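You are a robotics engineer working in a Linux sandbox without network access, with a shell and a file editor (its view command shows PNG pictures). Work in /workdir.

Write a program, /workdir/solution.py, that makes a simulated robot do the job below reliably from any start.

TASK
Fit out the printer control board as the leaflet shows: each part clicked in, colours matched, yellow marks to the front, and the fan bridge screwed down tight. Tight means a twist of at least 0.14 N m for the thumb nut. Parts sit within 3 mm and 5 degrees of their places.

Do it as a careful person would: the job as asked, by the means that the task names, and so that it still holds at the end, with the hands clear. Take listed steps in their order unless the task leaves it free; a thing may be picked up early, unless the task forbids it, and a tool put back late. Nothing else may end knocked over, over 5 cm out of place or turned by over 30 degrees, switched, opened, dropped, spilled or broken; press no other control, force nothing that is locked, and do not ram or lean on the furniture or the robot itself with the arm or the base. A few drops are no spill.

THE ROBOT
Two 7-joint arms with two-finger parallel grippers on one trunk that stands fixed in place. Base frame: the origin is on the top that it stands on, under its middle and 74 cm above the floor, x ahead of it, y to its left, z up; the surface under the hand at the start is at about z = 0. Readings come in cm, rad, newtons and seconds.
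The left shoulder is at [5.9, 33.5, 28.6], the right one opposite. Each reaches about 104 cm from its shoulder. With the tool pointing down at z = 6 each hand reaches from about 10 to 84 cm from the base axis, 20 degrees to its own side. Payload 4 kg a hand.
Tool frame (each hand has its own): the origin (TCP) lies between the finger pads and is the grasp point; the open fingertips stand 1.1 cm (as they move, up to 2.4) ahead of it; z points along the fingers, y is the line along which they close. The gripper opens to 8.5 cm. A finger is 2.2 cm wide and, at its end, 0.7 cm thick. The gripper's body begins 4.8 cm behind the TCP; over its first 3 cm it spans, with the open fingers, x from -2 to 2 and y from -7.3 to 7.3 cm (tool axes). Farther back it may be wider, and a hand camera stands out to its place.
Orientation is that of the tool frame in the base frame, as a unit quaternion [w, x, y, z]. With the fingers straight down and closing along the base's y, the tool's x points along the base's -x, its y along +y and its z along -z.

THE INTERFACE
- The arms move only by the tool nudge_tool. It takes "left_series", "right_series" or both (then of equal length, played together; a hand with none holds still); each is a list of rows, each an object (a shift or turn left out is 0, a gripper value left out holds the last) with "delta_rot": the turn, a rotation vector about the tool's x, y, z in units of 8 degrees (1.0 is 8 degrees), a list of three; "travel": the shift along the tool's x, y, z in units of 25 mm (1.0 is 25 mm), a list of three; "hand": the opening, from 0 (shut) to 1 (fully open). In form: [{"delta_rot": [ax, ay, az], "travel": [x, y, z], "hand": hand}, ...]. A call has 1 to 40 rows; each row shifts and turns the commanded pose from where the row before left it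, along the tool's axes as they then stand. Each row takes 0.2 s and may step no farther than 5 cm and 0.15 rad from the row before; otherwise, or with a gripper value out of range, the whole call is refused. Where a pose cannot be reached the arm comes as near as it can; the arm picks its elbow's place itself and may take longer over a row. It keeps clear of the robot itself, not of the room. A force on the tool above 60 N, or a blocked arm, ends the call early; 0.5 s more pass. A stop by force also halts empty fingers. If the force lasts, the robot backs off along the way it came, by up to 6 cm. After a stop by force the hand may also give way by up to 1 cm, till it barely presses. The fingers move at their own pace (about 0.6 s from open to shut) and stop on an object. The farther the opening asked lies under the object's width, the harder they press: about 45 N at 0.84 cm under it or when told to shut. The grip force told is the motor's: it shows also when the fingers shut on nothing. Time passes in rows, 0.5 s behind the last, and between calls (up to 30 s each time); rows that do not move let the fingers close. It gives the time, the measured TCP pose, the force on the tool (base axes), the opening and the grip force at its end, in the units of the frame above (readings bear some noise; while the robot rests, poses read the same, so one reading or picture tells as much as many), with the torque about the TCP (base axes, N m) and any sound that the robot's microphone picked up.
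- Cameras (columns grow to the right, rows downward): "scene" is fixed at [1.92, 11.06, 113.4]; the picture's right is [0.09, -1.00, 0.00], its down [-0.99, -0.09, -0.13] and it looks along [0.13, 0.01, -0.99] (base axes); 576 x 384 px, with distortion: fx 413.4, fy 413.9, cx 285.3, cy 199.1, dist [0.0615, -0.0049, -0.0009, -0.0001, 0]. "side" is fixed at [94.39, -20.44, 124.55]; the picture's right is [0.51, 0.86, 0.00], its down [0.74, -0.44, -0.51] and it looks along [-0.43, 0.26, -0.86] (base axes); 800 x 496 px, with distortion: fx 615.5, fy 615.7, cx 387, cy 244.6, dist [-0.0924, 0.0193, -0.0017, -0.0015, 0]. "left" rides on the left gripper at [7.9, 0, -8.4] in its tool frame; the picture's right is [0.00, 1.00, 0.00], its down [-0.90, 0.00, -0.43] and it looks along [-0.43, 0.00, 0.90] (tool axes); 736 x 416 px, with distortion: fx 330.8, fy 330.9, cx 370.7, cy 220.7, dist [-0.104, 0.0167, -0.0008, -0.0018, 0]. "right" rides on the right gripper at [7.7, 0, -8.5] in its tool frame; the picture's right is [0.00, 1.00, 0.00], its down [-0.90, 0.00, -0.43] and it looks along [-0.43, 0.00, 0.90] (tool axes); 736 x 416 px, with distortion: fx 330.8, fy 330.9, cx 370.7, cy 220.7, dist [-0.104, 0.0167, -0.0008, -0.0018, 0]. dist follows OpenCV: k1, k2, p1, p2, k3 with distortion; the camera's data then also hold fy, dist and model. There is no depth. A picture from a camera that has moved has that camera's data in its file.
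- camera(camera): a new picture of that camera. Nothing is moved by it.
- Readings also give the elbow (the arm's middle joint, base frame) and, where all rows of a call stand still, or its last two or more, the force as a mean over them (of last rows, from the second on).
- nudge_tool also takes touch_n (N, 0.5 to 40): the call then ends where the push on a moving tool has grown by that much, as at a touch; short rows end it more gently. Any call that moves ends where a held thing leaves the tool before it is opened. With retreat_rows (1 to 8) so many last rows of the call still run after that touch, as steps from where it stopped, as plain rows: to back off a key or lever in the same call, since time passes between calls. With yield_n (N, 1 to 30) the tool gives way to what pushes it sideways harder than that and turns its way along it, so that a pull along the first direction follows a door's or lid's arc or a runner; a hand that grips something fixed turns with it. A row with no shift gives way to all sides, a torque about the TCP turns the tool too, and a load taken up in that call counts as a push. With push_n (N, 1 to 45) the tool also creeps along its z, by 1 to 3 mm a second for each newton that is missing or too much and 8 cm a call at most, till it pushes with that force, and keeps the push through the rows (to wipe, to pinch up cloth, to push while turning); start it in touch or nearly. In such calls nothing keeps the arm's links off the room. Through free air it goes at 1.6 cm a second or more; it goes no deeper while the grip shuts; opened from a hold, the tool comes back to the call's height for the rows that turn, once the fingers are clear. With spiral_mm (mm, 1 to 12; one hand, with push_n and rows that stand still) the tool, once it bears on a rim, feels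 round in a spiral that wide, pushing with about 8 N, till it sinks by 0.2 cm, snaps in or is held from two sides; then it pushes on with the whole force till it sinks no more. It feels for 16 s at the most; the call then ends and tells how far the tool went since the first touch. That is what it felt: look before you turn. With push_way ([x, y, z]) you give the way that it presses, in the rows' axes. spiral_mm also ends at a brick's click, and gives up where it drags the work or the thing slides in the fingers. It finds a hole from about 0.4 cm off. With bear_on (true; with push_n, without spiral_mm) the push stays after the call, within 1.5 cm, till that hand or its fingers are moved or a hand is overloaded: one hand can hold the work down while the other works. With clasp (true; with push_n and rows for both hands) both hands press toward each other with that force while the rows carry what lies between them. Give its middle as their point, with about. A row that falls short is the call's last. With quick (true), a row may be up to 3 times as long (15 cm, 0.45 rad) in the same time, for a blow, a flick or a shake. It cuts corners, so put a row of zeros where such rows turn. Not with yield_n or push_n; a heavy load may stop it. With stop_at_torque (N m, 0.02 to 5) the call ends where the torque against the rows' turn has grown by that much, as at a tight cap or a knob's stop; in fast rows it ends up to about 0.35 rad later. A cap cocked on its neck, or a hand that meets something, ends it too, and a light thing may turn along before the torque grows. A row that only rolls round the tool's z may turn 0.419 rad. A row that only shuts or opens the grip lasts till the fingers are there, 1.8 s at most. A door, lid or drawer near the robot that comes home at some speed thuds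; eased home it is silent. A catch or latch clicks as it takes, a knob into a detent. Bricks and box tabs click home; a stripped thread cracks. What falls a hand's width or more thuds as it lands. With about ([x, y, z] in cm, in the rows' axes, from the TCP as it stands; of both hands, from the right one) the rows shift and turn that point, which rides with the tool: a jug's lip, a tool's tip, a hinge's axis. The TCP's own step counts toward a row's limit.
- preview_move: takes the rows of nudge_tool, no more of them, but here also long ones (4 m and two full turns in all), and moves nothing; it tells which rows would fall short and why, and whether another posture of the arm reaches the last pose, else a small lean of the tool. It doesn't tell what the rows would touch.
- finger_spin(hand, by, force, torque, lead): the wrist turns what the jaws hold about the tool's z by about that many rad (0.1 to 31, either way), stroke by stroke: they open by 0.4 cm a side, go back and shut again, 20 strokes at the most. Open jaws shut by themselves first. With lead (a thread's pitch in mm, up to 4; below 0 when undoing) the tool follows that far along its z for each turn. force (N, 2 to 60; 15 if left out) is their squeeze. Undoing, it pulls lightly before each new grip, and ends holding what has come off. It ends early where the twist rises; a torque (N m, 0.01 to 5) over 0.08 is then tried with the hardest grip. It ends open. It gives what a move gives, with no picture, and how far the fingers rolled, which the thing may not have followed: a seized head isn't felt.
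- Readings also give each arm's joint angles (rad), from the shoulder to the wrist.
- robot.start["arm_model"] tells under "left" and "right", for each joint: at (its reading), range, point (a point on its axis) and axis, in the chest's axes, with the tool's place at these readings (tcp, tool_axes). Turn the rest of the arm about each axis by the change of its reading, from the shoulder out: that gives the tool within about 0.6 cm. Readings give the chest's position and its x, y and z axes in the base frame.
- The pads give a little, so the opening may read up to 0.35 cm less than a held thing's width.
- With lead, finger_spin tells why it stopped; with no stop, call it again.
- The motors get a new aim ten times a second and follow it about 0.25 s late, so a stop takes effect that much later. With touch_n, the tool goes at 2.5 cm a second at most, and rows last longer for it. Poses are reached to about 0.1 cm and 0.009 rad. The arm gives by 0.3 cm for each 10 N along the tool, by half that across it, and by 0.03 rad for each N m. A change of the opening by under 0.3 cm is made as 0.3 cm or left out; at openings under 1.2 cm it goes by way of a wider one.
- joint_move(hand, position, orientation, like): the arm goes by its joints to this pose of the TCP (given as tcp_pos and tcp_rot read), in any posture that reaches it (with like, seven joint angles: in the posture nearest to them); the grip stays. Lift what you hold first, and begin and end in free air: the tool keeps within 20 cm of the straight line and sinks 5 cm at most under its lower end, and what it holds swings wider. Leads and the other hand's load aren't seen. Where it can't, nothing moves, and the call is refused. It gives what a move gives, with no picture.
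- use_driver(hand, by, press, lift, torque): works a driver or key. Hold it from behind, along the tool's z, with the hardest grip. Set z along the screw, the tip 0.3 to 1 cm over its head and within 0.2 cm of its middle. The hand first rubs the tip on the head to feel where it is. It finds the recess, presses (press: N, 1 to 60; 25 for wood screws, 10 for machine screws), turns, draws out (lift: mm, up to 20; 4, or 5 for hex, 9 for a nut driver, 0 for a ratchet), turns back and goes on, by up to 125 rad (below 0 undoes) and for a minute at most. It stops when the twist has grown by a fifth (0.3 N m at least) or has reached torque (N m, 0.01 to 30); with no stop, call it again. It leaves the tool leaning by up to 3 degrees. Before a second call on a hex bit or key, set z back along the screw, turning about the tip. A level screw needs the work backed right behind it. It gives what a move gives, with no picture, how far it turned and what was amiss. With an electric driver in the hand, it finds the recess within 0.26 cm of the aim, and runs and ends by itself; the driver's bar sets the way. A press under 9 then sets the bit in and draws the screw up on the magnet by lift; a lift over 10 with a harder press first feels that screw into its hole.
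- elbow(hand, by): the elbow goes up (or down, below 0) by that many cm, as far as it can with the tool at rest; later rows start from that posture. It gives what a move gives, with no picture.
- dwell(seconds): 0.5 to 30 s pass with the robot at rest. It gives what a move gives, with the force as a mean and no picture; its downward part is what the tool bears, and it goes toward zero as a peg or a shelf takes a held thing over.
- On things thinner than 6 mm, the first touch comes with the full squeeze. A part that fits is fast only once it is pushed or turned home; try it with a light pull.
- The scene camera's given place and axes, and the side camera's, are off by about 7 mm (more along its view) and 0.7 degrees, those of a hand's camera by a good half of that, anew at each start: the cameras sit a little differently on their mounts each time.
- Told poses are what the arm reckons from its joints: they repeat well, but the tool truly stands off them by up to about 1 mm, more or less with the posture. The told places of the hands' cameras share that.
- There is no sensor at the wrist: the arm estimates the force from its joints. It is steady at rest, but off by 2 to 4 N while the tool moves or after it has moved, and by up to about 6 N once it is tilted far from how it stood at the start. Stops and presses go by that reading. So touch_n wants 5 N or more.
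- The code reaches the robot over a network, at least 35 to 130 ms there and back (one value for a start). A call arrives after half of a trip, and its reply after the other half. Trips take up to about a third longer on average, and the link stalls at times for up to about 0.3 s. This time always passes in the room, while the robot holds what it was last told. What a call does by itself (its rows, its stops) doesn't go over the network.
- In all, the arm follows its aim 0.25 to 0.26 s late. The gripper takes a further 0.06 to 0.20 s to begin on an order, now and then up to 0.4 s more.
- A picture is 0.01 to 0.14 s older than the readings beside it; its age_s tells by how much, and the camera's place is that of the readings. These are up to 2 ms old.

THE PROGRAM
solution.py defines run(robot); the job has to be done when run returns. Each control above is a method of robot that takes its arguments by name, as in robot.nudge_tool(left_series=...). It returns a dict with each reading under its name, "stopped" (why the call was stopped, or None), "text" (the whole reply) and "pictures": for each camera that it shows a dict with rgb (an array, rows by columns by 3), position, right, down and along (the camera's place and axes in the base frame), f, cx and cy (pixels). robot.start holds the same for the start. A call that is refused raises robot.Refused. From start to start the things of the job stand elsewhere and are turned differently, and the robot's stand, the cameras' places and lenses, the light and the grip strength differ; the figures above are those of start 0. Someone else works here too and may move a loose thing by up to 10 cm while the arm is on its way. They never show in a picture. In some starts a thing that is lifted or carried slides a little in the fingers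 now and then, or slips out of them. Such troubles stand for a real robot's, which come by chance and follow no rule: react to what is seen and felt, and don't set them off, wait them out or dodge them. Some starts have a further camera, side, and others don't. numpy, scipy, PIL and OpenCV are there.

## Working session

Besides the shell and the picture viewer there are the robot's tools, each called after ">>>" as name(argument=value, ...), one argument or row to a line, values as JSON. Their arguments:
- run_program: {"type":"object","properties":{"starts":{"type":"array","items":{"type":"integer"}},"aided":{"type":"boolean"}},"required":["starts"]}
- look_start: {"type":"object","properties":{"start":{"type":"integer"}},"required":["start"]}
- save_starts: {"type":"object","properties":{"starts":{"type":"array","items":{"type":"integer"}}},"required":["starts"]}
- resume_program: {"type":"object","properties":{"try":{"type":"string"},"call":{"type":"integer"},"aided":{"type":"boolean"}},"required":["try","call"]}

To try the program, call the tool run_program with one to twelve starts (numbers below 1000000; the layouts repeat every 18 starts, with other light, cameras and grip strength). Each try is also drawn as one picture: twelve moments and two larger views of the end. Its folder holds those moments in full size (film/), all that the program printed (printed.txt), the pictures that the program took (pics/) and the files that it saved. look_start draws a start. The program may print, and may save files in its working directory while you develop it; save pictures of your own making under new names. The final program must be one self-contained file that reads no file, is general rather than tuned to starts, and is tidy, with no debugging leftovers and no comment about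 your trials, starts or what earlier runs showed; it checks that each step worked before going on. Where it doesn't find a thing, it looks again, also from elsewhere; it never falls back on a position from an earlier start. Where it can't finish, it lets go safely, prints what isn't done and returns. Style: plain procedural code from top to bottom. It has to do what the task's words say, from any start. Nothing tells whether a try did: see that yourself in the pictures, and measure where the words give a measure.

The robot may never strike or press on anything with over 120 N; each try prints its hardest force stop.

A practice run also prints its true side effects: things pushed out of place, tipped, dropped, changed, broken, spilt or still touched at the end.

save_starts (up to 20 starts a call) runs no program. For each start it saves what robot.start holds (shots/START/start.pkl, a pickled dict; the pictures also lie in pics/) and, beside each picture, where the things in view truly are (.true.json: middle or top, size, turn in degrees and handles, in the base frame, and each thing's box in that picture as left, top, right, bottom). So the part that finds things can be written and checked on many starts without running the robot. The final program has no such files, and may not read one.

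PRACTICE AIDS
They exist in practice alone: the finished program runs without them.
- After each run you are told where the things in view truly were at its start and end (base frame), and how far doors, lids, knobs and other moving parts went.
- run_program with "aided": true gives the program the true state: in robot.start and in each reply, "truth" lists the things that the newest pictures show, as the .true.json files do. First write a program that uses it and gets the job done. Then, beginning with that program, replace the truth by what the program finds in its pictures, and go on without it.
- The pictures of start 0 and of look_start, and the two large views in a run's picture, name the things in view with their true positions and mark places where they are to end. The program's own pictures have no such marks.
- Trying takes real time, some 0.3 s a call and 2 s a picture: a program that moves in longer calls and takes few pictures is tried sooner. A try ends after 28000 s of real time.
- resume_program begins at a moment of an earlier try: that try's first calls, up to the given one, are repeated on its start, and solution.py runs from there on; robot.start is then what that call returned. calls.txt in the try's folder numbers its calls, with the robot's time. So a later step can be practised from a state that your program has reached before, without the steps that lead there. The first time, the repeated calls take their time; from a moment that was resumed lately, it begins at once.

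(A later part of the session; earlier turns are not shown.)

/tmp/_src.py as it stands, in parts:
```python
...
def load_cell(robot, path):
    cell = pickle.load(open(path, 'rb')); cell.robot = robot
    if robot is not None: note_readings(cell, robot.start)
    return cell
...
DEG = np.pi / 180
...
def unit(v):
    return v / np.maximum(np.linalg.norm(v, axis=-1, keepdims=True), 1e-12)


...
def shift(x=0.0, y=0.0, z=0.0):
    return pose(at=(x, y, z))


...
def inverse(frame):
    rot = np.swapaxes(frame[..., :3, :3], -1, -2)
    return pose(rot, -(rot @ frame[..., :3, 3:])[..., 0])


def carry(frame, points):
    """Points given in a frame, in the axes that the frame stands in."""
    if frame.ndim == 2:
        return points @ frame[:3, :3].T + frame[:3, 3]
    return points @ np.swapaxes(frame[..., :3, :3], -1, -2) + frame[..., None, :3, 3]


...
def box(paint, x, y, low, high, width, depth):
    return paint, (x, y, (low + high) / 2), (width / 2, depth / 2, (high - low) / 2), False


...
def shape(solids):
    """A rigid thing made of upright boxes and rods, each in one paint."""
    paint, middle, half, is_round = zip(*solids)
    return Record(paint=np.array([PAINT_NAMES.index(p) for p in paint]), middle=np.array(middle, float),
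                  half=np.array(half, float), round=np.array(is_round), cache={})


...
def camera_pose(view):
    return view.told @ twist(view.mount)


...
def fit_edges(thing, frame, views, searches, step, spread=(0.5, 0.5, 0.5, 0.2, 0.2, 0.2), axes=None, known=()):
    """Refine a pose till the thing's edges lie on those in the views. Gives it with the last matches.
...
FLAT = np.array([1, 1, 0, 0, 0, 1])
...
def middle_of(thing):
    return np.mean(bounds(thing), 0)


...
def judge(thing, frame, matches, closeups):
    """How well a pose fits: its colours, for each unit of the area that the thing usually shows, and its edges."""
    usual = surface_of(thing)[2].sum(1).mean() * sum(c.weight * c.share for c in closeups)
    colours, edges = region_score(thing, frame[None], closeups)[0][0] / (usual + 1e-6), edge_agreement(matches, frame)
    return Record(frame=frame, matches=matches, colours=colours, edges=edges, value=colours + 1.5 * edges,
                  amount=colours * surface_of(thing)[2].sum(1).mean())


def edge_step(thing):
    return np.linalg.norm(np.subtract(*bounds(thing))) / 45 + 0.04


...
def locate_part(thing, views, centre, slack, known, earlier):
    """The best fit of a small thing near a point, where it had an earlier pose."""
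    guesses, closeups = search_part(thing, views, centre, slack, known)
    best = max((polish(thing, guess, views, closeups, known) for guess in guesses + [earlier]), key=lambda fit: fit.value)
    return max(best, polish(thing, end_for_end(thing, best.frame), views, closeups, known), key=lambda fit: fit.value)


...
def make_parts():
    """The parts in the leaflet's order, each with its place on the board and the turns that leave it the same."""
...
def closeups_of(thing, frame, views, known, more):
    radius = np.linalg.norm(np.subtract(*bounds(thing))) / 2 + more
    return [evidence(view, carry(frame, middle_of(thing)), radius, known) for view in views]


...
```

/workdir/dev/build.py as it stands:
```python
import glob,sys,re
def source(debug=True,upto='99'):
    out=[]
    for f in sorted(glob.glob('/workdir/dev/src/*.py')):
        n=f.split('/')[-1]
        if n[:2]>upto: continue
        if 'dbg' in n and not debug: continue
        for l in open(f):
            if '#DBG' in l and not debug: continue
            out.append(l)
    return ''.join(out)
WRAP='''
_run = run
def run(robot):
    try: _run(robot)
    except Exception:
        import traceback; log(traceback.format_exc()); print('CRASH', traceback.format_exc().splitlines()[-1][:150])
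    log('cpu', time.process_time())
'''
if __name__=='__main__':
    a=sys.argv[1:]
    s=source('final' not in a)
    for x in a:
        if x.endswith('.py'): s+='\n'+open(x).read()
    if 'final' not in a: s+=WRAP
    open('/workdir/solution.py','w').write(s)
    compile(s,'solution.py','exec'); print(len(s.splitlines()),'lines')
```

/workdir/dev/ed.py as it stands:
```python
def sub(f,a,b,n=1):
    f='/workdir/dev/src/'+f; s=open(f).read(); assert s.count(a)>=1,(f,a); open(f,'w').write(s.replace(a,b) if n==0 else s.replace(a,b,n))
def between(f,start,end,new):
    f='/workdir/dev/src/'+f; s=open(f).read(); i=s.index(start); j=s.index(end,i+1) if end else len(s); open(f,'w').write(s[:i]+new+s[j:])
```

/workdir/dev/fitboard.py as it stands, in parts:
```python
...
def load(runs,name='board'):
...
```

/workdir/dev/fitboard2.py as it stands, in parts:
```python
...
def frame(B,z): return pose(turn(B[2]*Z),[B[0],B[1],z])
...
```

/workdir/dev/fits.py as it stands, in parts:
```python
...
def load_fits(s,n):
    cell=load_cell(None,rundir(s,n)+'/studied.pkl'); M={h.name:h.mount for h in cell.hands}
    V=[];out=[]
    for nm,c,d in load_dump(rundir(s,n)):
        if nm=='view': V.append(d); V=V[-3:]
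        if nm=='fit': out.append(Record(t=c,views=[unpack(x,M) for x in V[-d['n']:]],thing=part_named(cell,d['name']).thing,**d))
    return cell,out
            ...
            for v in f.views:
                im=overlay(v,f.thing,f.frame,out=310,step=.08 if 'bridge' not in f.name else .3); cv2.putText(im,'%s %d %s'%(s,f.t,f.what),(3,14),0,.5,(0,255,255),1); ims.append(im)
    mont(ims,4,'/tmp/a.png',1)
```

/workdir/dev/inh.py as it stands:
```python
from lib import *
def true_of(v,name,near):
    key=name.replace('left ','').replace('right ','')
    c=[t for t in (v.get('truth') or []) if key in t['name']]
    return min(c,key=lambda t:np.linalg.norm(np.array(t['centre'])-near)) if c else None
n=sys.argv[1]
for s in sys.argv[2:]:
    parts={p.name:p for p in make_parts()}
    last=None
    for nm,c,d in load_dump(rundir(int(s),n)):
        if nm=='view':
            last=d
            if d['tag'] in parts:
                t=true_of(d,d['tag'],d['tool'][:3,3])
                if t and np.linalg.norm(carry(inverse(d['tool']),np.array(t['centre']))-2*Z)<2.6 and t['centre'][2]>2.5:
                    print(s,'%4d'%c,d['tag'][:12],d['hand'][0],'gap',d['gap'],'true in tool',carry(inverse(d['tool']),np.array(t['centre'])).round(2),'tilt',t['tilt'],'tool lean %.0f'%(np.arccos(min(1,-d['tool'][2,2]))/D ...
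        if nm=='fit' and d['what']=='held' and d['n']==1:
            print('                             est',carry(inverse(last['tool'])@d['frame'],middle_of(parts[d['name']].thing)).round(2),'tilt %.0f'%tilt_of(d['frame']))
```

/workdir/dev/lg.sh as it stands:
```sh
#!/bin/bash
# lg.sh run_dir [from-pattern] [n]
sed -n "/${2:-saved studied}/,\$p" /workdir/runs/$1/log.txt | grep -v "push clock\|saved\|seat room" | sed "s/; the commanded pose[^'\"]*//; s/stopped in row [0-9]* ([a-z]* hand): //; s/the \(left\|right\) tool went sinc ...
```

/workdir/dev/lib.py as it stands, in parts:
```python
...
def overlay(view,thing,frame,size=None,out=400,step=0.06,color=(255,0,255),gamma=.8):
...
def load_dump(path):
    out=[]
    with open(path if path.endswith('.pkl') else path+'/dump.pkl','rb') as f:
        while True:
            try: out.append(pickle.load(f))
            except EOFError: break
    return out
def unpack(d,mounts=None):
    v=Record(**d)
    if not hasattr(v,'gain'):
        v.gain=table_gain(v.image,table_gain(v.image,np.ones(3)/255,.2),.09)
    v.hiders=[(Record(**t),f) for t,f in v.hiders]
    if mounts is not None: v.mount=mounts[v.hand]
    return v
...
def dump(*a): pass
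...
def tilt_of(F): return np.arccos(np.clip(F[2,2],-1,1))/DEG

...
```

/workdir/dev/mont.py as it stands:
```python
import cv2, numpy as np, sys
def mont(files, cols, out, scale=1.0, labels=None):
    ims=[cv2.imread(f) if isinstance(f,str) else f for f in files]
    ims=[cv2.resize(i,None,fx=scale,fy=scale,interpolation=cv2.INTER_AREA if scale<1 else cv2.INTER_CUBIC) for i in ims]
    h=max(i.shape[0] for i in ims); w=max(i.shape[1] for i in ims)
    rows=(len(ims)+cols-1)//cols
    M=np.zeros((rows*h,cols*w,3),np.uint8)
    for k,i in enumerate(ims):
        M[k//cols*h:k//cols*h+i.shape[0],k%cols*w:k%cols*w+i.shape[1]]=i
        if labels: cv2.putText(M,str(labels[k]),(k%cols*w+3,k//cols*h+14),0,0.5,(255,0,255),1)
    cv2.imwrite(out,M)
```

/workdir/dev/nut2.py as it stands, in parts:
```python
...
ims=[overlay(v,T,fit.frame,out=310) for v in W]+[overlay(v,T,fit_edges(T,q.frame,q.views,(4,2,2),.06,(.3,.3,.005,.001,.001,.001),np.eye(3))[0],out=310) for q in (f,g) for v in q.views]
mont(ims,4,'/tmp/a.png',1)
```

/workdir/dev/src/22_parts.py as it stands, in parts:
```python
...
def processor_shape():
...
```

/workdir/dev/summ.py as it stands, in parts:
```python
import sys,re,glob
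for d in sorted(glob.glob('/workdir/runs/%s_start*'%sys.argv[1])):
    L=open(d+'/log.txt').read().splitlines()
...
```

```bash
cd /workdir/dev; cat > mkfits.py <<'E'
from lib import *
# collects all dumped fits with their views and truth into a compact set of files
def true_of(v,name,near):
    key=name.replace('left ','').replace('right ','')
    c=[t for t in (v.get('truth') or []) if key in t['name'] and 'rest' not in t['name']]
    return min(c,key=lambda t:np.linalg.norm(np.array(t['centre'])-near)) if c else None
n=sys.argv[1]; os.makedirs('/tmp/fits',exist_ok=True)
for d in sorted(glob.glob('/workdir/runs/%s_start*'%n)):
    s=int(d.split('start')[-1]); parts={p.name:p for p in make_parts()}
    cell=load_cell(None,d+'/studied.pkl'); M={h.name:h.mount for h in cell.hands}
    V=[];out=[]
    with open(d+'/dump.pkl','rb') as f:
        while True:
            try: nm,c,x=pickle.load(f)
            except EOFError: break
            if nm=='view': V=(V+[x])[-3:]
            if nm=='fit':
                views=V[-x['n']:]; mid=carry(x['frame'],middle_of(parts[x['name']].thing))
                for v in views: v['mount']=M[v['hand']]
                out.append(dict(x,t=c,s=s,run=n,views=views,true=true_of(views[-1],x['name'],mid),mid=mid))
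    pickle.dump(out,open('/tmp/fits/%s_%d.pkl'%(n,s),'wb'))
    pickle.dump([{k:v for k,v in o.items() if k!='views'}|{'tool':o['views'][-1]['tool'],'hand':o['views'][-1]['hand']} for o in out],open('/tmp/fits/%s_%d.small'%(n,s),'wb'))
E
python3 mkfits.py 014; cat > errs.py <<'E'
from lib import *
F=[o for f in sorted(glob.glob('/tmp/fits/%s_*.small'%sys.argv[1])) for o in pickle.load(open(f,'rb'))]
for what in sys.argv[2:]:
  for kind in ('driver','relay','processor','fuse','terminal','spacer','bridge','nut'):
    E=[(o['frame'][:3,:3].T@(o['mid']-np.array(o['true']['centre'])),o) for o in F if o['what']==what and kind in o['name'] and o['true']]
    if not E: continue
    e=np.array([x[0] for x in E]); ok=np.linalg.norm(e,axis=1)<1.5
    print(what,kind,len(e),'mean',e[ok].mean(0).round(2),'sd',e[ok].std(0).round(2),'out:',' '.join('%d:%d(%.1f)'%(o['s'],o['t'],np.linalg.norm(x)) for x,o in E if np.linalg.norm(x-e[ok].mean(0))>.27)[:300])
E
python3 errs.py 014 looked before held offered
```

```text
looked driver 86 mean [ 0.01 -0.04  0.02] sd [0.04 0.09 0.08] out: 90:182(0.3) 91:129(7.4) 91:494(0.3) 94:527(33.4) 94:546(27.5) 94:561(26.7) 94:577(32.6) 95:479(0.3)
looked relay 32 mean [-0.01 -0.1   0.06] sd [0.01 0.09 0.04] out: 
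looked processor 47 mean [ 0.01  0.02 -0.01] sd [0.14 0.08 0.08] out: 91:976(0.5) 93:486(0.3) 93:692(0.3) 94:655(4.8) 98:749(0.4)
looked fuse 45 mean [ 0.01 -0.03  0.02] sd [0.07 0.12 0.07] out: 91:1602(75.6) 91:1610(75.5) 91:1617(75.7) 91:1624(75.6) 91:1631(75.5) 91:1637(75.6) 91:1644(75.4) 91:1651(75.7) 91:1676(75.7) 91:1698(75.6) 91:1706(75.7) 91:1712(75.5) 91:1718(75.5) 91:1725(75.5) 91:1732(75.6) 95:896(10.2) 98:1023(0.7)
looked terminal 28 mean [0.01 0.   0.03] sd [0.08 0.04 0.05] out: 
looked spacer 35 mean [ 0.04  0.02 -0.  ] sd [0.1  0.06 0.01] out: 
looked bridge 8 mean [ 0.02 -0.04  0.02] sd [0.06 0.07 0.02] out: 
looked nut 21 mean [ 0.   -0.01 -0.03] sd [0.09 0.08 0.05] out: 98:1647(0.4)
before driver 51 mean [0.   0.02 0.03] sd [0.06 0.07 0.13] out: 91:125(8.7) 91:503(0.3) 94:556(27.6) 95:488(0.3)
before relay 12 mean [-0.01 -0.01 -0.01] sd [0.01 0.09 0.06] out: 
before processor 46 mean [ 0.02  0.01 -0.01] sd [0.21 0.09 0.08] out: 90:468(0.4) 91:924(0.4) 91:954(0.4) 91:982(0.5) 91:1012(0.4) 91:1039(0.4) 91:1068(0.4) 93:493(0.3) 93:652(0.4) 94:1057(0.3) 97:568(0.3) 98:762(0.5)
before fuse 31 mean [-0.01 -0.02 -0.01] sd [0.07 0.12 0.11] out: 90:566(0.3) 91:1665(75.6) 91:1688(75.7) 98:1029(0.7)
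before terminal 28 mean [0.01 0.   0.04] sd [0.08 0.04 0.07] out: 
before spacer 15 mean [ 0.01  0.01 -0.  ] sd [0.11 0.06 0.01] out: 90:785(0.3)
before bridge 8 mean [ 0.   -0.04  0.02] sd [0.07 0.07 0.02] out: 
before nut 21 mean [ 0.01  0.05 -0.03] sd [0.09 0.09 0.06] out: 98:1642(3.2) 98:1654(0.4)
held driver 75 mean [-0.03  0.02  0.01] sd [0.08 0.07 0.1 ] out: 90:131(0.3) 90:269(0.3) 91:510(0.4) 91:692(0.3) 94:227(0.3) 95:497(0.3) 96:439(0.2)
held relay 24 mean [-0.03  0.02  0.03] sd [0.06 0.08 0.08] out: 
held processor 32 mean [0.08 0.02 0.  ] sd [0.25 0.1  0.06] out: 90:477(0.5) 91:934(0.5) 91:963(0.4) 91:992(0.4) 91:1019(0.5) 91:1047(0.4) 91:1078(0.4) 93:501(0.3) 93:662(0.4) 97:579(0.3) 98:525(0.2) 98:720(0.3)
held fuse 58 mean [-0.04  0.    0.01] sd [0.09 0.11 0.14] out: 90:537(0.4) 90:573(0.3) 94:1241(0.4) 98:1037(0.7) 98:1166(0.4)
held terminal 65 mean [-0.01 -0.03  0.04] sd [0.1  0.12 0.14] out: 90:663(0.3) 90:732(0.5) 90:746(0.6) 91:1802(0.4) 91:1961(0.3) 92:1019(0.3) 92:1056(0.3) 92:1082(0.4) 94:1700(0.3) 94:1726(0.3) 94:1762(0.3)
held spacer 15 mean [-0.    0.03 -0.01] sd [0.12 0.08 0.03] out: 90:795(0.4)
held bridge 7 mean [-0.02 -0.05  0.02] sd [0.04 0.05 0.04] out: 
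held nut 17 mean [0.   0.04 0.01] sd [0.11 0.09 0.06] out: 90:1185(0.4) 95:1403(0.3)
offered driver 34 mean [-0.07  0.02  0.02] sd [0.07 0.06 0.07] out: 
offered relay 10 mean [-0.05 -0.02  0.04] sd [0.05 0.06 0.05] out: 
offered fuse 23 mean [-0.05  0.03  0.03] sd [0.1  0.08 0.09] out: 90:525(0.3)
offered terminal 28 mean [-0.03 -0.04  0.01] sd [0.1  0.09 0.09] out: 90:719(0.3) 91:1951(0.3)
```

```bash
cd /workdir/dev; cat >> lib.py <<'E'
def get_fits(n,s):
    F=[Record(**o) for o in pickle.load(open('/tmp/fits/%s_%d.pkl'%(n,s),'rb'))]
    parts={p.name:p for p in make_parts()}
    for f in F: f.views=[unpack(v) for v in f.views]; f.thing=parts[f.name].thing
    return F
def near_t(F,t): return min(F,key=lambda f:abs(f.t-t))
E
cat > /tmp/p1.py <<'E'
import sys; sys.path.insert(0,'/workdir/dev')
from lib import *
ims=[]
for s,t in ((93,486),(91,976),(90,460),(98,500)):
    f=near_t([f for f in get_fits('014',s) if f.what=='looked' and 'proc' in f.name],t)
    cl=closeups_of(f.thing,f.frame,f.views,[],.8)
    print(s,f.t,'err',f.frame[:3,:3].T@(f.mid-f.true['centre']))
    best=None
    for dx in np.arange(-.5,.51,.125):
        fit=judge(f.thing,*fit_edges(f.thing,f.frame@shift(dx),f.views,(2,2),edge_step(f.thing),FLAT*.5+1e-5,np.eye(3)),cl)
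        print('   %.2f -> %.2f'%(dx,(inverse(f.frame)@fit.frame)[0,3]),'col %.2f edges %.2f'%(fit.colours,fit.edges),end=';')
        if best is None or fit.value>best.value: best=fit
    print()
    ims.append(overlay(f.views[0],f.thing,best.frame,out=600,step=.08))
mont(ims,2,'/tmp/a.png',1)
E
python3 /tmp/p1.py
```

```text
93 486.9 err [-0.305  0.043 -0.06 ]
   -0.50 -> -0.53 col 0.05 edges 0.26;   -0.38 -> -0.42 col 0.45 edges 0.27;   -0.25 -> -0.02 col 2.50 edges 0.57;   -0.12 -> -0.01 col 2.56 edges 0.61;   0.00 -> -0.01 col 2.55 edges 0.62;   0.12 -> 0.16 col 2.92 edges 0.56;   0.25 -> 0.16 col 2.91 edges 0.56;   0.38 -> 0.17 col 2.94 edges 0.49;   0.50 -> 0.47 col 1.67 edges 0.29;
91 976.5 err [ 0.427 -0.205 -0.06 ]
   -0.50 -> -0.47 col 1.91 edges 0.17;   -0.38 -> -0.19 col 2.72 edges 0.42;   -0.25 -> -0.19 col 2.73 edges 0.42;   -0.12 -> -0.04 col 2.43 edges 0.45;   0.00 -> 0.00 col 2.21 edges 0.56;   0.12 -> 0.00 col 2.21 edges 0.57;   0.25 -> 0.01 col 2.17 edges 0.45;   0.38 -> 0.50 col -0.11 edges 0.23;   0.50 -> 0.50 col -0.16 edges 0.23;
90 461.6 err [-0.088 -0.078 -0.06 ]
   -0.50 -> -0.40 col 1.31 edges 0.44;   -0.38 -> -0.27 col 1.68 edges 0.52;   -0.25 -> -0.28 col 1.63 edges 0.50;   -0.12 -> 0.00 col 2.73 edges 0.93;   0.00 -> -0.00 col 2.73 edges 0.92;   0.12 -> -0.00 col 2.73 edges 0.93;   0.25 -> 0.29 col 1.74 edges 0.55;   0.38 -> 0.35 col 1.59 edges 0.44;   0.50 -> 0.46 col 0.96 edges 0.40;
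98 504.9 err [ 0.042 -0.075 -0.06 ]
   -0.50 -> -0.48 col 0.82 edges 0.31;   -0.38 -> -0.39 col 1.23 edges 0.40;   -0.25 -> -0.27 col 1.56 edges 0.40;   -0.12 -> 0.00 col 2.59 edges 0.83;   0.00 -> 0.00 col 2.59 edges 0.83;   0.12 -> 0.00 col 2.59 edges 0.83;   0.25 -> 0.05 col 2.74 edges 0.51;   0.38 -> 0.19 col 2.21 edges 0.40;   0.50 -> 0.37 col 1.72 edges 0.31;
```

View /tmp/a.png

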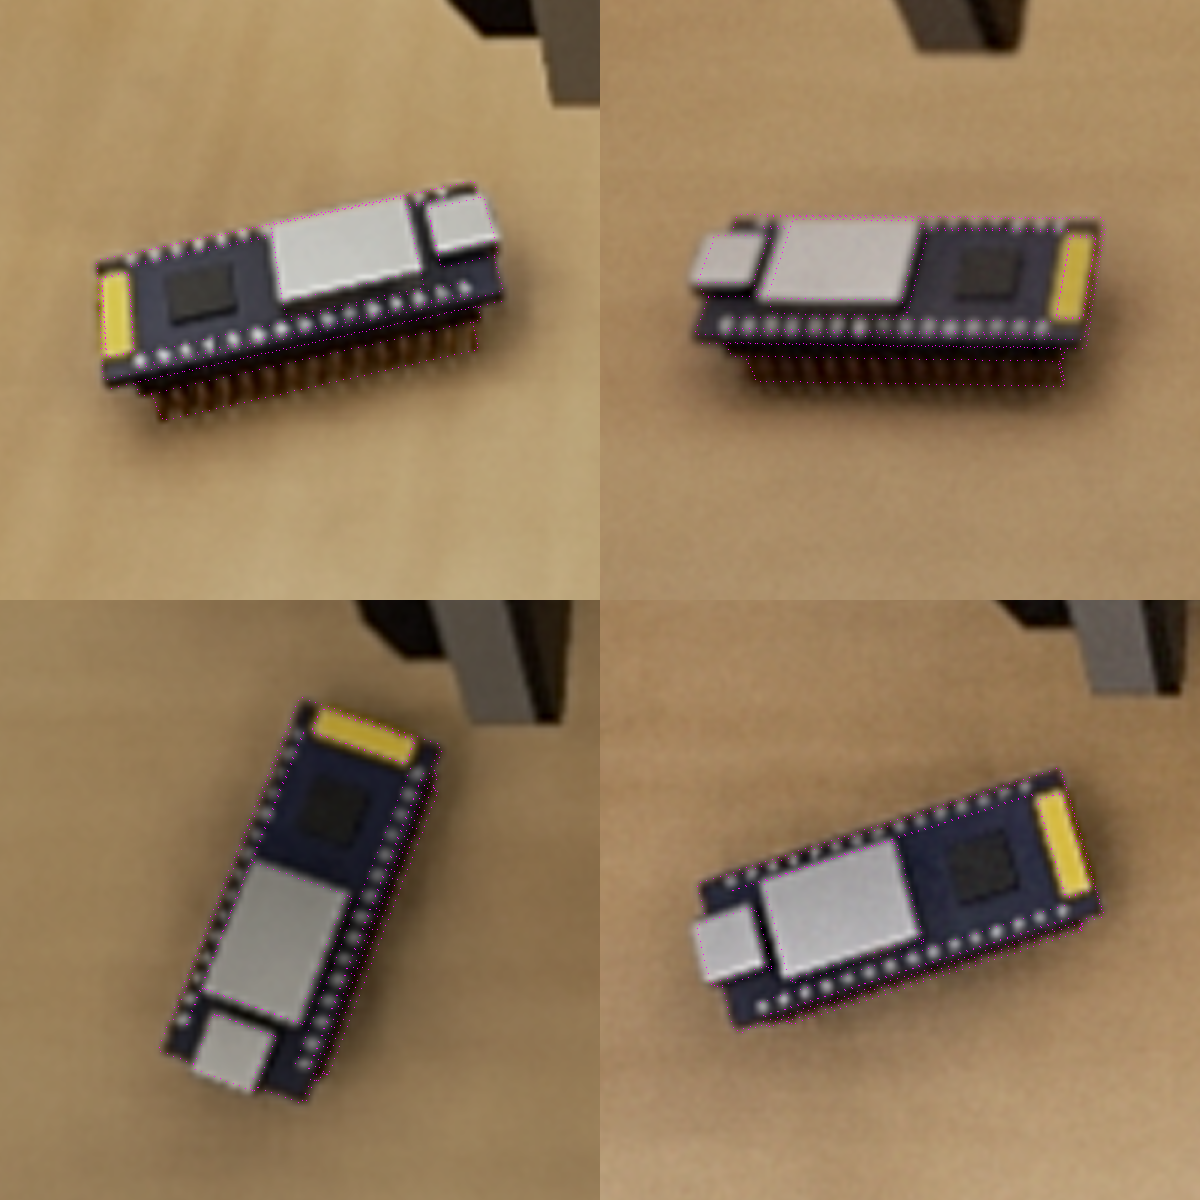

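```bash
cd /workdir/dev; python3 - <<'E'
from ed import *
between('22_parts.py','def processor_shape','def fuse_shape','''def processor_shape():
    solids = [box("navy", 0, 0, 0.25, 0.41, 1.8, 4.4), box("yellow", 0, -2.0, 0.41, 0.43, 1.2, 0.3)]
    for y, top, width, depth in ((0.6, 0.68, 1.18, 1.53), (1.92, 0.68, 0.7, 0.65)):
        solids += [box("navy", 0, y, 0.41, top - 0.01, width, depth), box("metal", 0, y, top - 0.01, top, width, depth)]
    for x in (-0.762, 0.762):
        solids += [box("black", x, 0, 0, 0.25, 0.25, 3.81), box("pins", x, 0, -0.6, 0, 0.07, 3.63),
                   box("vague", x, 0, 0.41, 0.45, 0.16, 3.7)]
    return shape(solids)


''')
E
cat > /tmp/p1.py <<'E'
import sys; sys.path.insert(0,'/workdir/dev')
from lib import *
for s in range(90,99):
    F=[f for f in get_fits('014',s) if 'proc' in f.name]
    n=0
    for f,g in zip(F,F[1:]):
        if f.what=='looked' and g.what=='before' and f.true['centre'][2]<1 and n<2:
            n+=1
            V=f.views+g.views; F0=f.frame.copy(); F0[:3,3]+=np.array(f.true['centre'])-f.mid
            cl=closeups_of(f.thing,F0,V,[],.8)
            a=judge(f.thing,*fit_edges(f.thing,F0,V,(4,2,2),.08),cl)
            b=locate_part(f.thing,f.views,f.mid,.7,[],f.frame)
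            e=lambda fit:(f.frame[:3,:3].T@(carry(fit.frame,middle_of(f.thing))-f.true['centre'])).round(2)
            ang=[np.arccos(unit(camera_pose(v)[:3,3]-f.mid)[2])/DEG for v in V]
            print(s,int(f.t),'old',e(f),'new',e(b),'%.2f %.2f'%(b.colours,b.edges),'free3',e(a),'tilt %.1f'%tilt_of(a.frame),'%.2f %.2f'%(a.colours,a.edges),np.round(ang))
E
python3 /tmp/p1.py
```

```text
90 461 old [-0.09 -0.08 -0.06] new [-0.1  -0.08 -0.06] 2.68 0.94 free3 [-0.11 -0.07 -0.  ] tilt 0.7 2.60 0.64 [18. 17. 28.]
91 885 old [ 0.21 -0.07 -0.06] new [ 0.21 -0.07 -0.06] 2.60 0.79 free3 [ 0.1  -0.19  0.12] tilt 1.3 2.21 0.77 [43. 46. 57.]
91 917 old [ 0.21 -0.09 -0.06] new [ 0.2  -0.09 -0.06] 2.52 0.84 free3 [ 0.12 -0.19  0.05] tilt 1.8 2.59 0.68 [42. 43. 29.]
92 561 old [-0.03 -0.1  -0.06] new [-0.   -0.1  -0.06] 2.67 0.90 free3 [ 0.   -0.1  -0.01] tilt 0.9 2.61 0.86 [30. 30. 28.]
93 486 old [-0.3   0.04 -0.06] new [-0.15  0.04 -0.06] 3.07 0.73 free3 [-0.11  0.04 -0.02] tilt 0.8 3.09 0.74 [43. 44. 30.]
94 676 old [ 0.08  0.02 -0.06] new [ 0.08  0.01 -0.06] 1.55 0.92 free3 [0.03 0.05 0.11] tilt 0.8 1.78 0.83 [15. 24. 43.]
94 714 old [ 0.01 -0.04 -0.06] new [ 0.04 -0.05 -0.06] 1.92 0.92 free3 [0.02 0.1  0.09] tilt 1.2 2.21 0.85 [42. 43. 29.]
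95 767 old [ 0.13 -0.02 -0.06] new [ 0.13 -0.02 -0.06] 2.40 0.79 free3 [ 0.15 -0.07 -0.  ] tilt 0.6 2.68 0.78 [43. 43. 30.]
96 596 old [-0.01  0.06 -0.06] new [-0.01  0.07 -0.06] 2.52 0.98 free3 [-0.03  0.06 -0.  ] tilt 1.5 2.70 0.90 [19. 19. 30.]
97 488 old [ 0.    0.07 -0.06] new [-0.02  0.07 -0.06] 2.04 0.87 free3 [ 0.    0.04 -0.01] tilt 1.0 2.53 0.81 [43. 46. 43.]
97 559 old [-0.08  0.07 -0.06] new [-0.08  0.06 -0.06] 2.69 0.99 free3 [-0.08  0.02  0.03] tilt 0.6 2.78 0.89 [19. 20. 29.]
98 504 old [ 0.04 -0.07 -0.06] new [ 0.05 -0.07 -0.06] 2.59 0.98 free3 [ 0.02 -0.06  0.05] tilt 1.1 2.64 0.71 [19. 20. 30.]
```

```bash
cd /workdir/runs; for s in 90 91 92 93 94 95 96 97 98; do awk '/====/{n=$0; sub(/.*==== /,"",n); gsub(/ /,"_",n)} /pick plan/{b=$0; sub(/.*bite /,"",b); sub(/ .*/,"",b); how="pick"} /hand-over plan/{how="take"; b="-"} /   grip /{print n, how, $(NF), $(NF-2), b}' 014_start$s/log.txt; done | sed 's/^[a-z]*_\(stepper\|fuse\|terminal\|spacer\|thumb\)/\1/' | sort | awk '{k=$1" "$2" w"$3; a[k]=a[k]" "$4"("$5")"} END{for(k in a) print k, a[k]}' | sort | sed 's/(-)//g' | cut -c1-330
```

```text
fan_bridge pick w4.00  4.00(0.79) 4.00(0.79)
fan_bridge pick w4.40  4.39(0.38) 4.39(0.38) 4.39(0.50) 4.39(0.74) 4.40(0.44) 4.40(0.74)
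fuse pick w1.85  1.82(0.25) 1.82(0.31) 1.82(0.31) 1.83(0.25) 1.83(0.25) 1.83(0.25) 1.83(0.31) 1.84(0.25) 1.84(0.25) 1.84(0.25) 1.84(0.25) 1.84(0.25) 1.84(0.31) 1.84(0.31) 1.84(0.31) 1.84(0.31) 1.84(0.31) 1.84(0.31) 1.84(0.31) 1.84(0.31) 1.84(0.31) 1.85(0.25) 1.85(0.31)
fuse pick w1.91  1.87(0.37) 1.87(0.37) 1.87(0.72) 1.88(0.37) 1.89(0.25) 1.92(0.43)
fuse take w0.51  0.50 0.50 0.50 0.50 0.50 0.50 0.50 0.50 0.51 0.51 0.51 0.51 0.51 0.51 0.51 0.52 0.52 0.52 0.52 0.53 0.53 0.53 0.53
processor_module pick w1.80  1.19(0.13) 1.19(0.25) 1.19(0.25) 1.19(0.25) 1.19(0.30) 1.20(0.13) 1.20(0.24) 1.20(0.30) 1.20(0.30) 1.22(0.13) 1.22(0.24) 1.22(0.24) 1.22(0.25) 1.22(0.30) 1.76(0.88) 1.77(0.70) 1.77(0.89) 1.80(0.25)
processor_module pick w4.45  2.49(0.37) 4.46(0.49) 4.46(0.73) 4.46(0.73) 4.46(0.73) 4.46(0.73) 4.46(0.79) 4.46(0.79) 4.47(0.37) 4.47(0.43) 4.47(0.49) 4.47(0.49) 4.47(0.67) 4.48(0.37) 4.48(0.43) 4.48(0.43) 4.48(0.43) 4.48(0.49) 4.48(0.49) 4.48(0.79) 4.48(0.85) 4.48(0.85) 4.49(0.43) 4.51(0.43) 4.51(0.59) 4.52(0.37) 4.52(0.37)
relay pick w1.07  1.08(0.43)
relay pick w1.58  1.60(0.67)
relay pick w1.99  1.98(1.45) 1.99(1.45) 2.00(0.67) 2.00(1.15) 2.00(1.45) 2.00(1.45) 2.00(1.45) 2.00(1.45) 2.02(0.55) 2.03(1.21)
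relay take w1.99  1.98 1.99 1.99 2.00 2.00 2.00 2.00 2.00 2.02
spacer pick w1.30  1.19(2.29) 1.19(2.95) 1.22(1.87) 1.22(2.05) 1.22(2.95) 1.25(2.11) 1.27(2.65) 1.28(2.21) 1.28(2.29) 1.28(2.35) 1.28(2.71) 1.28(2.77) 1.28(2.95) 1.30(2.17) 1.30(2.71)
stepper_driver pick w0.92  0.91(1.03)
stepper_driver pick w1.20  1.19(0.91) 1.20(1.09)
stepper_driver pick w2.04  0.00(1.13) 0.00(1.13) 0.00(1.13) 0.00(1.13) 0.00(1.13) 0.00(1.13) 0.00(1.13) 2.03(0.53) 2.03(0.54) 2.03(0.78) 2.03(1.25) 2.03(1.36) 2.03(1.39) 2.03(1.39) 2.03(1.39) 2.03(1.39) 2.03(1.39) 2.03(1.39) 2.03(1.39) 2.03(1.39) 2.03(1.39) 2.03(1.39) 2.03(1.45) 2.03(1.45) 2.03(1.45) 2.03(1.45) 2.04(0.53) 2.04(0
stepper_driver take w0.92  0.92
stepper_driver take w1.20  1.19 1.19 1.19 1.19 1.19 1.19 1.19 1.19 1.19 1.19 1.19 1.19 1.20 1.20 1.20 1.20 1.20 1.20 1.20 1.20 1.20 1.20 1.20 1.20 1.20 1.20 1.20 1.22 1.22 1.22 1.22 1.22 1.25
terminal_block pick w0.60  0.61(1.26)
terminal_block pick w1.33  1.31(0.54) 1.31(0.60) 1.31(0.72) 1.31(0.84) 1.32(0.78) 1.33(0.44) 1.33(0.54) 1.33(0.78) 1.33(0.78)
terminal_block pick w1.40  1.40(0.91) 1.41(0.97)
terminal_block pick w1.51  1.57(0.91)
terminal_block pick w1.85  1.82(0.71) 1.83(0.71) 1.83(0.84) 1.84(0.54) 1.84(0.59) 1.84(0.60) 1.84(0.78) 1.84(0.84) 1.85(0.84)
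terminal_block pick w2.03  2.03(0.61) 2.03(1.03) 2.04(1.03) 2.05(1.03) 2.05(1.03)
terminal_block pick w2.22  2.21(0.66)
terminal_block take w1.40  0.00 0.00 0.00 1.40
terminal_block take w1.51  1.51 1.51 1.51 1.51 1.52 1.52 1.52 1.54
terminal_block take w2.03  2.03 2.03 2.03 2.03 2.04 2.05 2.05 2.05 2.05
thumb_nut pick w1.16  0.00(0.58)
thumb_nut pick w2.15  2.03(0.43) 2.03(0.91) 2.03(0.97) 2.04(0.97) 2.04(0.97) 2.05(0.91) 2.05(0.91) 2.05(0.97) 2.05(0.97) 2.05(0.97) 2.05(0.97) 2.05(0.97) 2.05(1.09) 2.08(0.97) 2.09(0.73) 2.11(0.43) 2.11(0.91) 2.11(0.97) 2.12(0.91) 2.15(0.91) 2.16(0.73) 2.16(0.97) 2.16(0.97) 2.16(0.97) 2.16(1.03) 2.20(0.91) 2.20(0.91) 2.20(0.97) 
```

```bash
cd /workdir/dev; W=150 ./lg.sh 014_start96 "==== red fuse" 150 | sed '/==== blue/,$d'; python3 inh.py 014 96 | grep -A1 "red fuse\|processor" | grep -v "^--" | head -40
```

```text
[ 673] ==== red fuse
[ 680] looked left 2 [17.32 8.91 0.21] tilt 86.68 colours 4.54 edges 0.96
[ 680] pick plan left value 2.32 hold 0.28 bite 0.25 direct 0.00 pass 1.79 w 1.85 2.95 lean 0.00 jaw [1. 0. 0.] way [ 0. -1. -0.06] 8
[ 688] before grip [-0.05 0.06 0. ] 4.45 0.91
[ 693] grip left 1.84 for 1.85
[ 695] in hand [-0.11 -0.01 0. ] [ 0.01 0.33 -0.02] colours 3.17 edges 0.91 [4.83 4.72]
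[ 695] hand-over plan 3 [0.97 0.97 0.51] [0.51 0.51 1.91] [3.74 3.74 3.15] 75 [23. 1. 12.] tip z [0. 0. 0.79] jaw [0. 1. 0.]
[ 707] offered [ 0.05 0.02 -0.07] [ 0.77 -0.33 -0.07] colours 1.55 edges 0.87 [3.15 2.84]
[ 716] grip right 0.53 for 0.51
[ 719] in hand [-0.02 -0. 0. ] [-0.01 -0.14 -0.01] colours 1.24 edges 0.84 [2.81 2.57]
[ 735] board seen [-0.03 0.04 0.02] [ 0. -0. 0.03] 0.67
[ 742] push 7 {} sank 0.35 [-0.6 0.1 6.9]
[ 743] push 13 {} sank 0.03 [-1.8 -2.1 12.2]
[ 760] reply {'went': [-0.12, -0.08, -0.25]}
[ 760] push 13 {'spiral_mm': 2.5} sank 0.23 [ 0.7 -0.6 5.2]
[ 762] push 7 {} sank 0.00 [ 0.4 -0.8 7.9]
[ 763] push 13 {} sank 0.01 [-0.6 -2.6 12.7]
[ 763] sunk to [-0.02 -0.09 0.31] of 0.64 clicks 0
[ 768] in hand [ 0.06 -0.02 -0.24] [ 0.02 -6.54 -0.06] colours 1.13 edges 0.88 [2.3 2.4]
[ 771] board seen [-0.03 0.02 0.02] [0. 0. 0.04] 0.63
[ 777] push 7 {} sank 0.16 [-2.4 0.8 6.1]
[ 778] push 13 {} sank 0.20 [-3.7 -0.8 12.2]
[ 780] reply {'heard': 'snap'}
[ 780] push 19 {} sank 0.33 [-4.7 -3.5 18.4]
[ 780] sunk to [-0.02 0.14 0.22] of 0.64 clicks 1
96  611 processor mo l gap 4.49 true in tool [ 0.13 -0.08  2.12] tilt 0 tool lean 0
                             est [-0.09 -0.02  2.1 ] tilt 0
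96  620 processor mo l gap 4.49 true in tool [0.27 0.04 2.1 ] tilt 0 tool lean 0
96  644 processor mo l gap 4.49 true in tool [0.23 0.   2.1 ] tilt 0 tool lean 0
                             est [-0.1  -0.02  2.09] tilt 0
96  647 processor mo l gap 4.49 true in tool [ 0.19 -0.02  2.05] tilt 0 tool lean 0
96  695 red fuse l gap 1.84 true in tool [-1.05 -0.06  2.23] tilt 87 tool lean 0
                             est [-1.14 -0.01  2.28] tilt 87
96  719 red fuse r gap 0.53 true in tool [-0.01  0.04  3.09] tilt 62 tool lean 62
                             est [-0.02 -0.    2.91] tilt 62
96  735 red fuse r gap 0.53 true in tool [0.02 0.02 3.03] tilt 1 tool lean 1
96  767 red fuse r gap 0.53 true in tool [-0.02 -0.01  2.91] tilt 3 tool lean 0
                             est [ 0.04 -0.02  2.67] tilt 7
96  770 red fuse r gap 0.53 true in tool [-0.06 -0.01  2.91] tilt 7 tool lean 7
96  806 blue fuse r gap 1.84 true in tool [ 0.99 -0.    2.31] tilt 87 tool lean 0
```

```bash
cd /workdir/runs; for s in 90 91 92 93 94 95 96 97 98; do awk -v s=$s '/====/{n=$0; sub(/.*==== /,"",n); split(n,w," "); n=(w[2]==""?w[1]:w[2])} /board seen/{p=""} / push /{x=$0; sub(/.* push /,"",x); f=x; sub(/ .*/,"",f); sp=(x~/spiral/?"s":""); sub(/.*sank /,"",x); sub(/ .*/,"",x); p=p" "f sp":"x} /snap/{p=p" *"} /sunk to/{x=$0; sub(/.*sunk to /,"",x); gsub(/ +/," ",x); sub(/ of.*/,"",x); if(n~/fuse|terminal|relay/) print n, s, p, x}' 014_start$s/log.txt; done | sort -s -k1,1 | cut -c1-150
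```

```text
fuse 90  7:0.48 13:0.18 * 19:0.38 [ 0.06 0.11 -0.07]
fuse 90  7:0.55 13:0.16 * 19:0.44 [-0.11 0.12 -0.2 ]
fuse 92  7:0.27 13:0.02 13s:0.36 7:0.00 13:0.02 [-0.02 -0.16 0.25]
fuse 92  7:0.26 13:0.01 13s:0.62 7:0.01 13:0.00 [-0.08 0.17 -0.02]
fuse 92  7:0.34 13:0.07 * 19:0.51 [-0.01 0.06 0.01]
fuse 92  7:0.32 13:0.18 * 19:0.42 [ 0.05 -0. 0.05]
fuse 93  7:0.45 13:0.05 19:0.06 * 26:0.58 [ 0.04 0.13 -0.19]
fuse 93  7:0.41 13:0.04 19:0.01 13s:0.25 7:0.00 13:0.00 [0.03 0.09 0.21]
fuse 93  7:0.58 13:0.04 19:0.04 * 26:0.55 [ 0.09 0.09 -0.23]
fuse 94  7:0.36 13:0.11 * 19:0.51 [-0.08 0.07 -0.09]
fuse 94  7:0.16 13:0.24 * 19:0.45 [-0.12 0.06 0.09]
fuse 95  7:0.22 13:0.05 * 19:0.54 [-0.03 0.1 0.13]
fuse 95  7:0.46 13:0.04 19:0.08 * 26:0.52 [ 0.03 0.11 -0.08]
fuse 96  7:0.35 13:0.03 13s:0.23 7:0.00 13:0.01 [-0.02 -0.09 0.31]
fuse 96  7:0.16 13:0.20 * 19:0.33 [-0.02 0.14 0.22]
fuse 96  7:0.44 13:0.20 * 19:0.38 [ 0.02 0.04 -0.13]
fuse 97  7:0.48 13:0.20 * 19:0.38 [-0.11 0.06 -0.1 ]
fuse 97  7:0.22 13:0.22 * 19:0.35 [0.06 0.1 0.11]
fuse 98  7:0.31 13:0.17 * 19:0.38 [0.04 0.02 0.02]
fuse 98  7:0.37 13:0.02 13s:0.41 7:0.00 13:0.02 [-0.01 -0.17 0.13]
fuse 98  7:0.60 13:0.01 13s:0.32 7:0.00 13:0.02 [0.16 0.02 0.04]
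fuse 98  7:0.32 13:0.08 * 19:0.53 [ 0.01 0. -0. ]
relay 90  7:0.35 13:0.11 * 19:0.38 [0.06 0.1 0.14]
relay 92  7:0.45 13:0.13 * 19:0.34 [ 0.04 -0.03 0.02]
relay 93  7:0.32 13:0.04 19:0.05 * 26:0.49 [ 0.03 -0.02 0. ]
relay 94  7:0.22 13:0.05 * 19:0.47 [-0.04 0.05 0.16]
relay 95  7:0.37 13:0.03 13s:0.06 7:0.00 13:0.00 [-0.04 0.07 0.48]
relay 95  7:0.29 13:0.01 13s:0.19 7:0.00 13:0.02 [-0.14 -0.07 0.33]
relay 95  7:0.50 13:0.15 * 19:0.29 [ 0.02 0.05 -0.02]
relay 96  7:0.69 13:0.00 [-0.02 0.06 0.22]
relay 96  7:0.36 13:0.23 * 19:0.31 [-0.03 0.04 0.05]
relay 97  7:0.42 13:0.09 19:0.05 * 26:0.43 [-0.09 -0. -0.06]
relay 98  7:0.40 13:0.01 13s:0.13 7:0.00 13:0.04 * 19:0.32 [-0.06 -0.06 -0.01]
terminal 90  7:1.06 * 13:0.12 [ 0.06 0.02 -0.11]
terminal 90  7:1.34 13:0.01 [ 0.01 -0.03 -0.18]
terminal 90  7:1.25 * 13:0.11 [ 0.04 -0.01 -0.28]
terminal 91  7:0.99 13:0.02 [-0.01 0.04 0.06]
terminal 91  7:0.97 13:0.02 [-0.03 0.05 0.07]
terminal 91  7:0.58 13:0.28 * 19:0.10 [0.04 0.04 0.05]
terminal 91  7:0.96 13:0.04 * 19:0.11 [0.02 0.08 0.05]
terminal 92  7:0.28 13:0.01 * 13s:0.78 [ 0.05 -0.13 0.06]
terminal 92  7:0.46 13:0.01 13s:0.72 7:0.01 13:0.02 [ 0.02 -0.24 -0.13]
terminal 92  7:0.54 13:0.00 13s:0.68 7:0.01 13:0.02 [ 0.01 -0.23 -0.15]
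terminal 92  7:0.95 13:0.02 [ 0.07 -0.14 0.11]
terminal 92  7:0.32 13:0.00 * 13s:0.80 [ 0.05 -0.16 0.02]
terminal 93  7:0.84 13:0.02 [ 0.11 -0.02 0.23]
terminal 93  7:0.87 13:0.03 [ 0.03 -0.04 0.22]
terminal 93  7:0.75 13:0.29 * 19:0.10 [ 0.11 -0.14 -0.02]
terminal 93  7:0.83 * 13:0.27 [ 0.09 -0.12 0.03]
terminal 94  7:0.70 13:0.02 [-0.05 0.01 0.32]
terminal 94  7:0.53 13:0.02 13s:-0.01 7:0.00 13:0.03 [-0.06 -0. 0.53]
terminal 94  7:1.00 13:0.02 [-0.04 -0.06 0.07]
terminal 94  7:0.92 13:0.10 * 19:0.09 [-0.03 0.01 0.06]
terminal 95  7:0.31 13:0.01 * 13s:0.82 [-0.12 -0.31 -0.08]
terminal 95  7:0.34 13:0.00 * 13s:0.79 [-0.03 -0.2 -0.03]
terminal 96  7:0.67 13:0.36 * 19:0.10 [-0.04 0.04 -0.01]
terminal 96  7:0.96 13:0.03 [-0.07 -0.04 0.11]
terminal 96  7:0.96 13:0.01 [-0.04 0.02 0.11]
terminal 96  7:1.03 13:0.01 [-0.04 -0.02 0.06]
terminal 96  7:1.04 13:0.01 [-0.07 0.01 0.05]
terminal 96  7:0.92 13:0.03 [-0.07 0.06 0.2 ]
terminal 96  7:0.86 13:0.04 * 19:0.10 [-0. 0.07 0.13]
terminal 97  7:1.06 13:0.01 [ 0.08 -0.04 0.09]
terminal 97  7:0.98 13:0.04 * 19:0.09 [ 0.02 -0.15 -0.01]
terminal 97  7:0.93 * 13:0.11 [ 0.02 -0.11 0.07]
terminal 98  7:0.90 13:0.02 [ 0.03 -0.07 0.16]
terminal 98  7:0.96 13:0.01 [ 0.03 -0.04 0.13]
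terminal 98  7:0.51 13:0.48 * 19:0.10 [-0.01 -0.1 0.04]
terminal 98  7:0.47 13:0.47 * 19:0.10 [ 0.01 -0.1 0.08]
```

```bash
cd /workdir/dev; cat > show.py <<'E'
from lib import *
ims=[];C={}
for a in sys.argv[1:]:
    n,s,ts=a.split(':'); F=get_fits(n,int(s))
    for t in ts.split(','):
        f=near_t(F,float(t))
        for v in f.views:
            im=overlay(v,f.thing,f.frame,out=300,step=.08 if 'bridge' not in f.name else .3); cv2.putText(im,'%s %d %s'%(s,f.t,f.what),(3,14),0,.5,(0,255,255),1); ims.append(im)
        if f.true: print(s,int(f.t),f.what,f.name,'err in tool',(f.views[-1].tool[:3,:3].T@(f.mid-f.true['centre'])).round(2),'tilt est %.0f true %d'%(tilt_of(f.frame),f.true['tilt']))
mont(ims,4,'/tmp/a.png',1)
E
python3 show.py 014:92:985,1000,1019,1056,1082 014:90:719,732,746 014:94:1700,1726; W=190 ./lg.sh 014_start92 "==== green" 50 | grep -v "push \|reply" | head -30
```

```text
92 986 before green terminal block err in tool [ 0.02 -0.13  0.  ] tilt est 90 true 90
92 996 held green terminal block err in tool [ 0.1 -0.1  0. ] tilt est 89 true 89
92 1019 held green terminal block err in tool [-0.17 -0.07  0.19] tilt est 60 true 60
92 1056 held green terminal block err in tool [-0.14 -0.03  0.25] tilt est 1 true 1
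92 1082 held green terminal block err in tool [-0.21 -0.09  0.27] tilt est 0 true 1
90 719 offered green terminal block err in tool [-0.29  0.15 -0.02] tilt est 29 true 29
90 732 held green terminal block err in tool [-0.42  0.08  0.24] tilt est 29 true 29
90 746 held green terminal block err in tool [-0.55 -0.05  0.29] tilt est 0 true 0
94 1700 held green terminal block err in tool [ 0.02  0.05 -0.32] tilt est 39 true 44
94 1726 held green terminal block err in tool [ 0.14  0.03 -0.28] tilt est 1 true 5
[ 938] ==== green terminal block
[ 942] looked left 2 [44.5 -1.5 0.7] tilt 90.00 colours 3.34 edges 0.70
[ 942] pick plan left value 2.50 hold 1.06 bite 0.66 direct 0.00 pass -0.00 w 2.22 3.32 lean 0.00 jaw [0. 0. 1.] way [-0. -1. 0.] 8
[ 951] before grip [-0.07 -0.01 0. ] 3.65 0.74
[ 958] grip left 2.21 for 2.22
[ 961] in hand [-0.18 0.01 0. ] [-0.11 0.28 0.21] colours 2.72 edges 0.90 [4.37 4.01]
[ 961] hand-over plan 0 [] [] [] 0
[ 968] set down [ 29.12 -26.37 0.7 ]
[ 977] looked right 2 [ 29.16 -26.22 0.7 ] tilt 90.00 colours 2.49 edges 0.87
[ 977] pick plan left value 3.51 hold 0.59 bite 0.84 direct 0.00 pass 2.36 w 1.85 2.95 lean 0.00 jaw [-1. -0. 0.] way [ 0. -1. -0.] 8
[ 986] before grip [ 0.15 -0. -0. ] 3.28 0.86
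[ 994] grip left 1.85 for 1.85
[ 996] in hand [-0.08 0.06 0. ] [-0.14 0.35 0.46] colours 2.69 edges 0.84 [4.25 4.03]
[ 996] hand-over plan 3 [1.01 1.16 1.03] [2.03 1.4 1.4 ] [4.33 3.75 3.75] 75 [ 29. -26. 12.] tip z [0. 0. 0.64] jaw [1. 0. 0.]
[1008] offered [-0.19 0.08 0.11] [-0.51 0.65 0.51] colours 2.15 edges 0.66 [3.45 3.11 1.07 1.87 1. ]
[1017] grip right 2.04 for 2.03
[1020] in hand [-0.06 0. 0.01] [-0.04 -0.34 0.05] colours 2.32 edges 0.58 [3.49 3.39]
[1034] board seen [ 0.04 -0.03 -0. ] [ 0. -0. -0.06] 0.79
[1051] sunk to [ 0.02 -0.24 -0.13] of 0.81 clicks 0
[1056] in hand [-0.02 -0. 0. ] [-0.04 -0.6 0.07] colours 2.49 edges 0.60 [3.69 3.4 ]
[1059] board seen [ 0.04 -0.03 0. ] [ 0. -0. -0.03] 0.79
[1078] sunk to [ 0.01 -0.23 -0.15] of 0.81 clicks 0
[1082] in hand [-0.01 -0. 0. ] [-0.04 -0.34 0.07] colours 2.60 edges 0.60 [3.8 3.66]
[1087] set down [28.95 33.94 1.06]
[1100] looked left 2 [29.3 33.96 1.11] tilt 0.00 colours 2.42 edges 0.83
[1100] pick plan left value 6.89 hold 1.11 bite 1.03 direct 4.35 pass 0.00 w 2.03 3.13 lean 13.00 jaw [1. 0. 0.] way [ 0. -0.22 -0.97] 6
[1106] before grip [-0.04 -0. 0. ] 2.40 0.85
[1113] grip left 2.04 for 2.03
[1115] in hand [-0.09 0. 0.01] [ 0.01 -0.56 -0.02] colours 2.55 edges 0.62 [3.79 3.65]
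[1121] board seen [-0.01 0.04 0.01] [-0. -0. -0.03] 0.82
```

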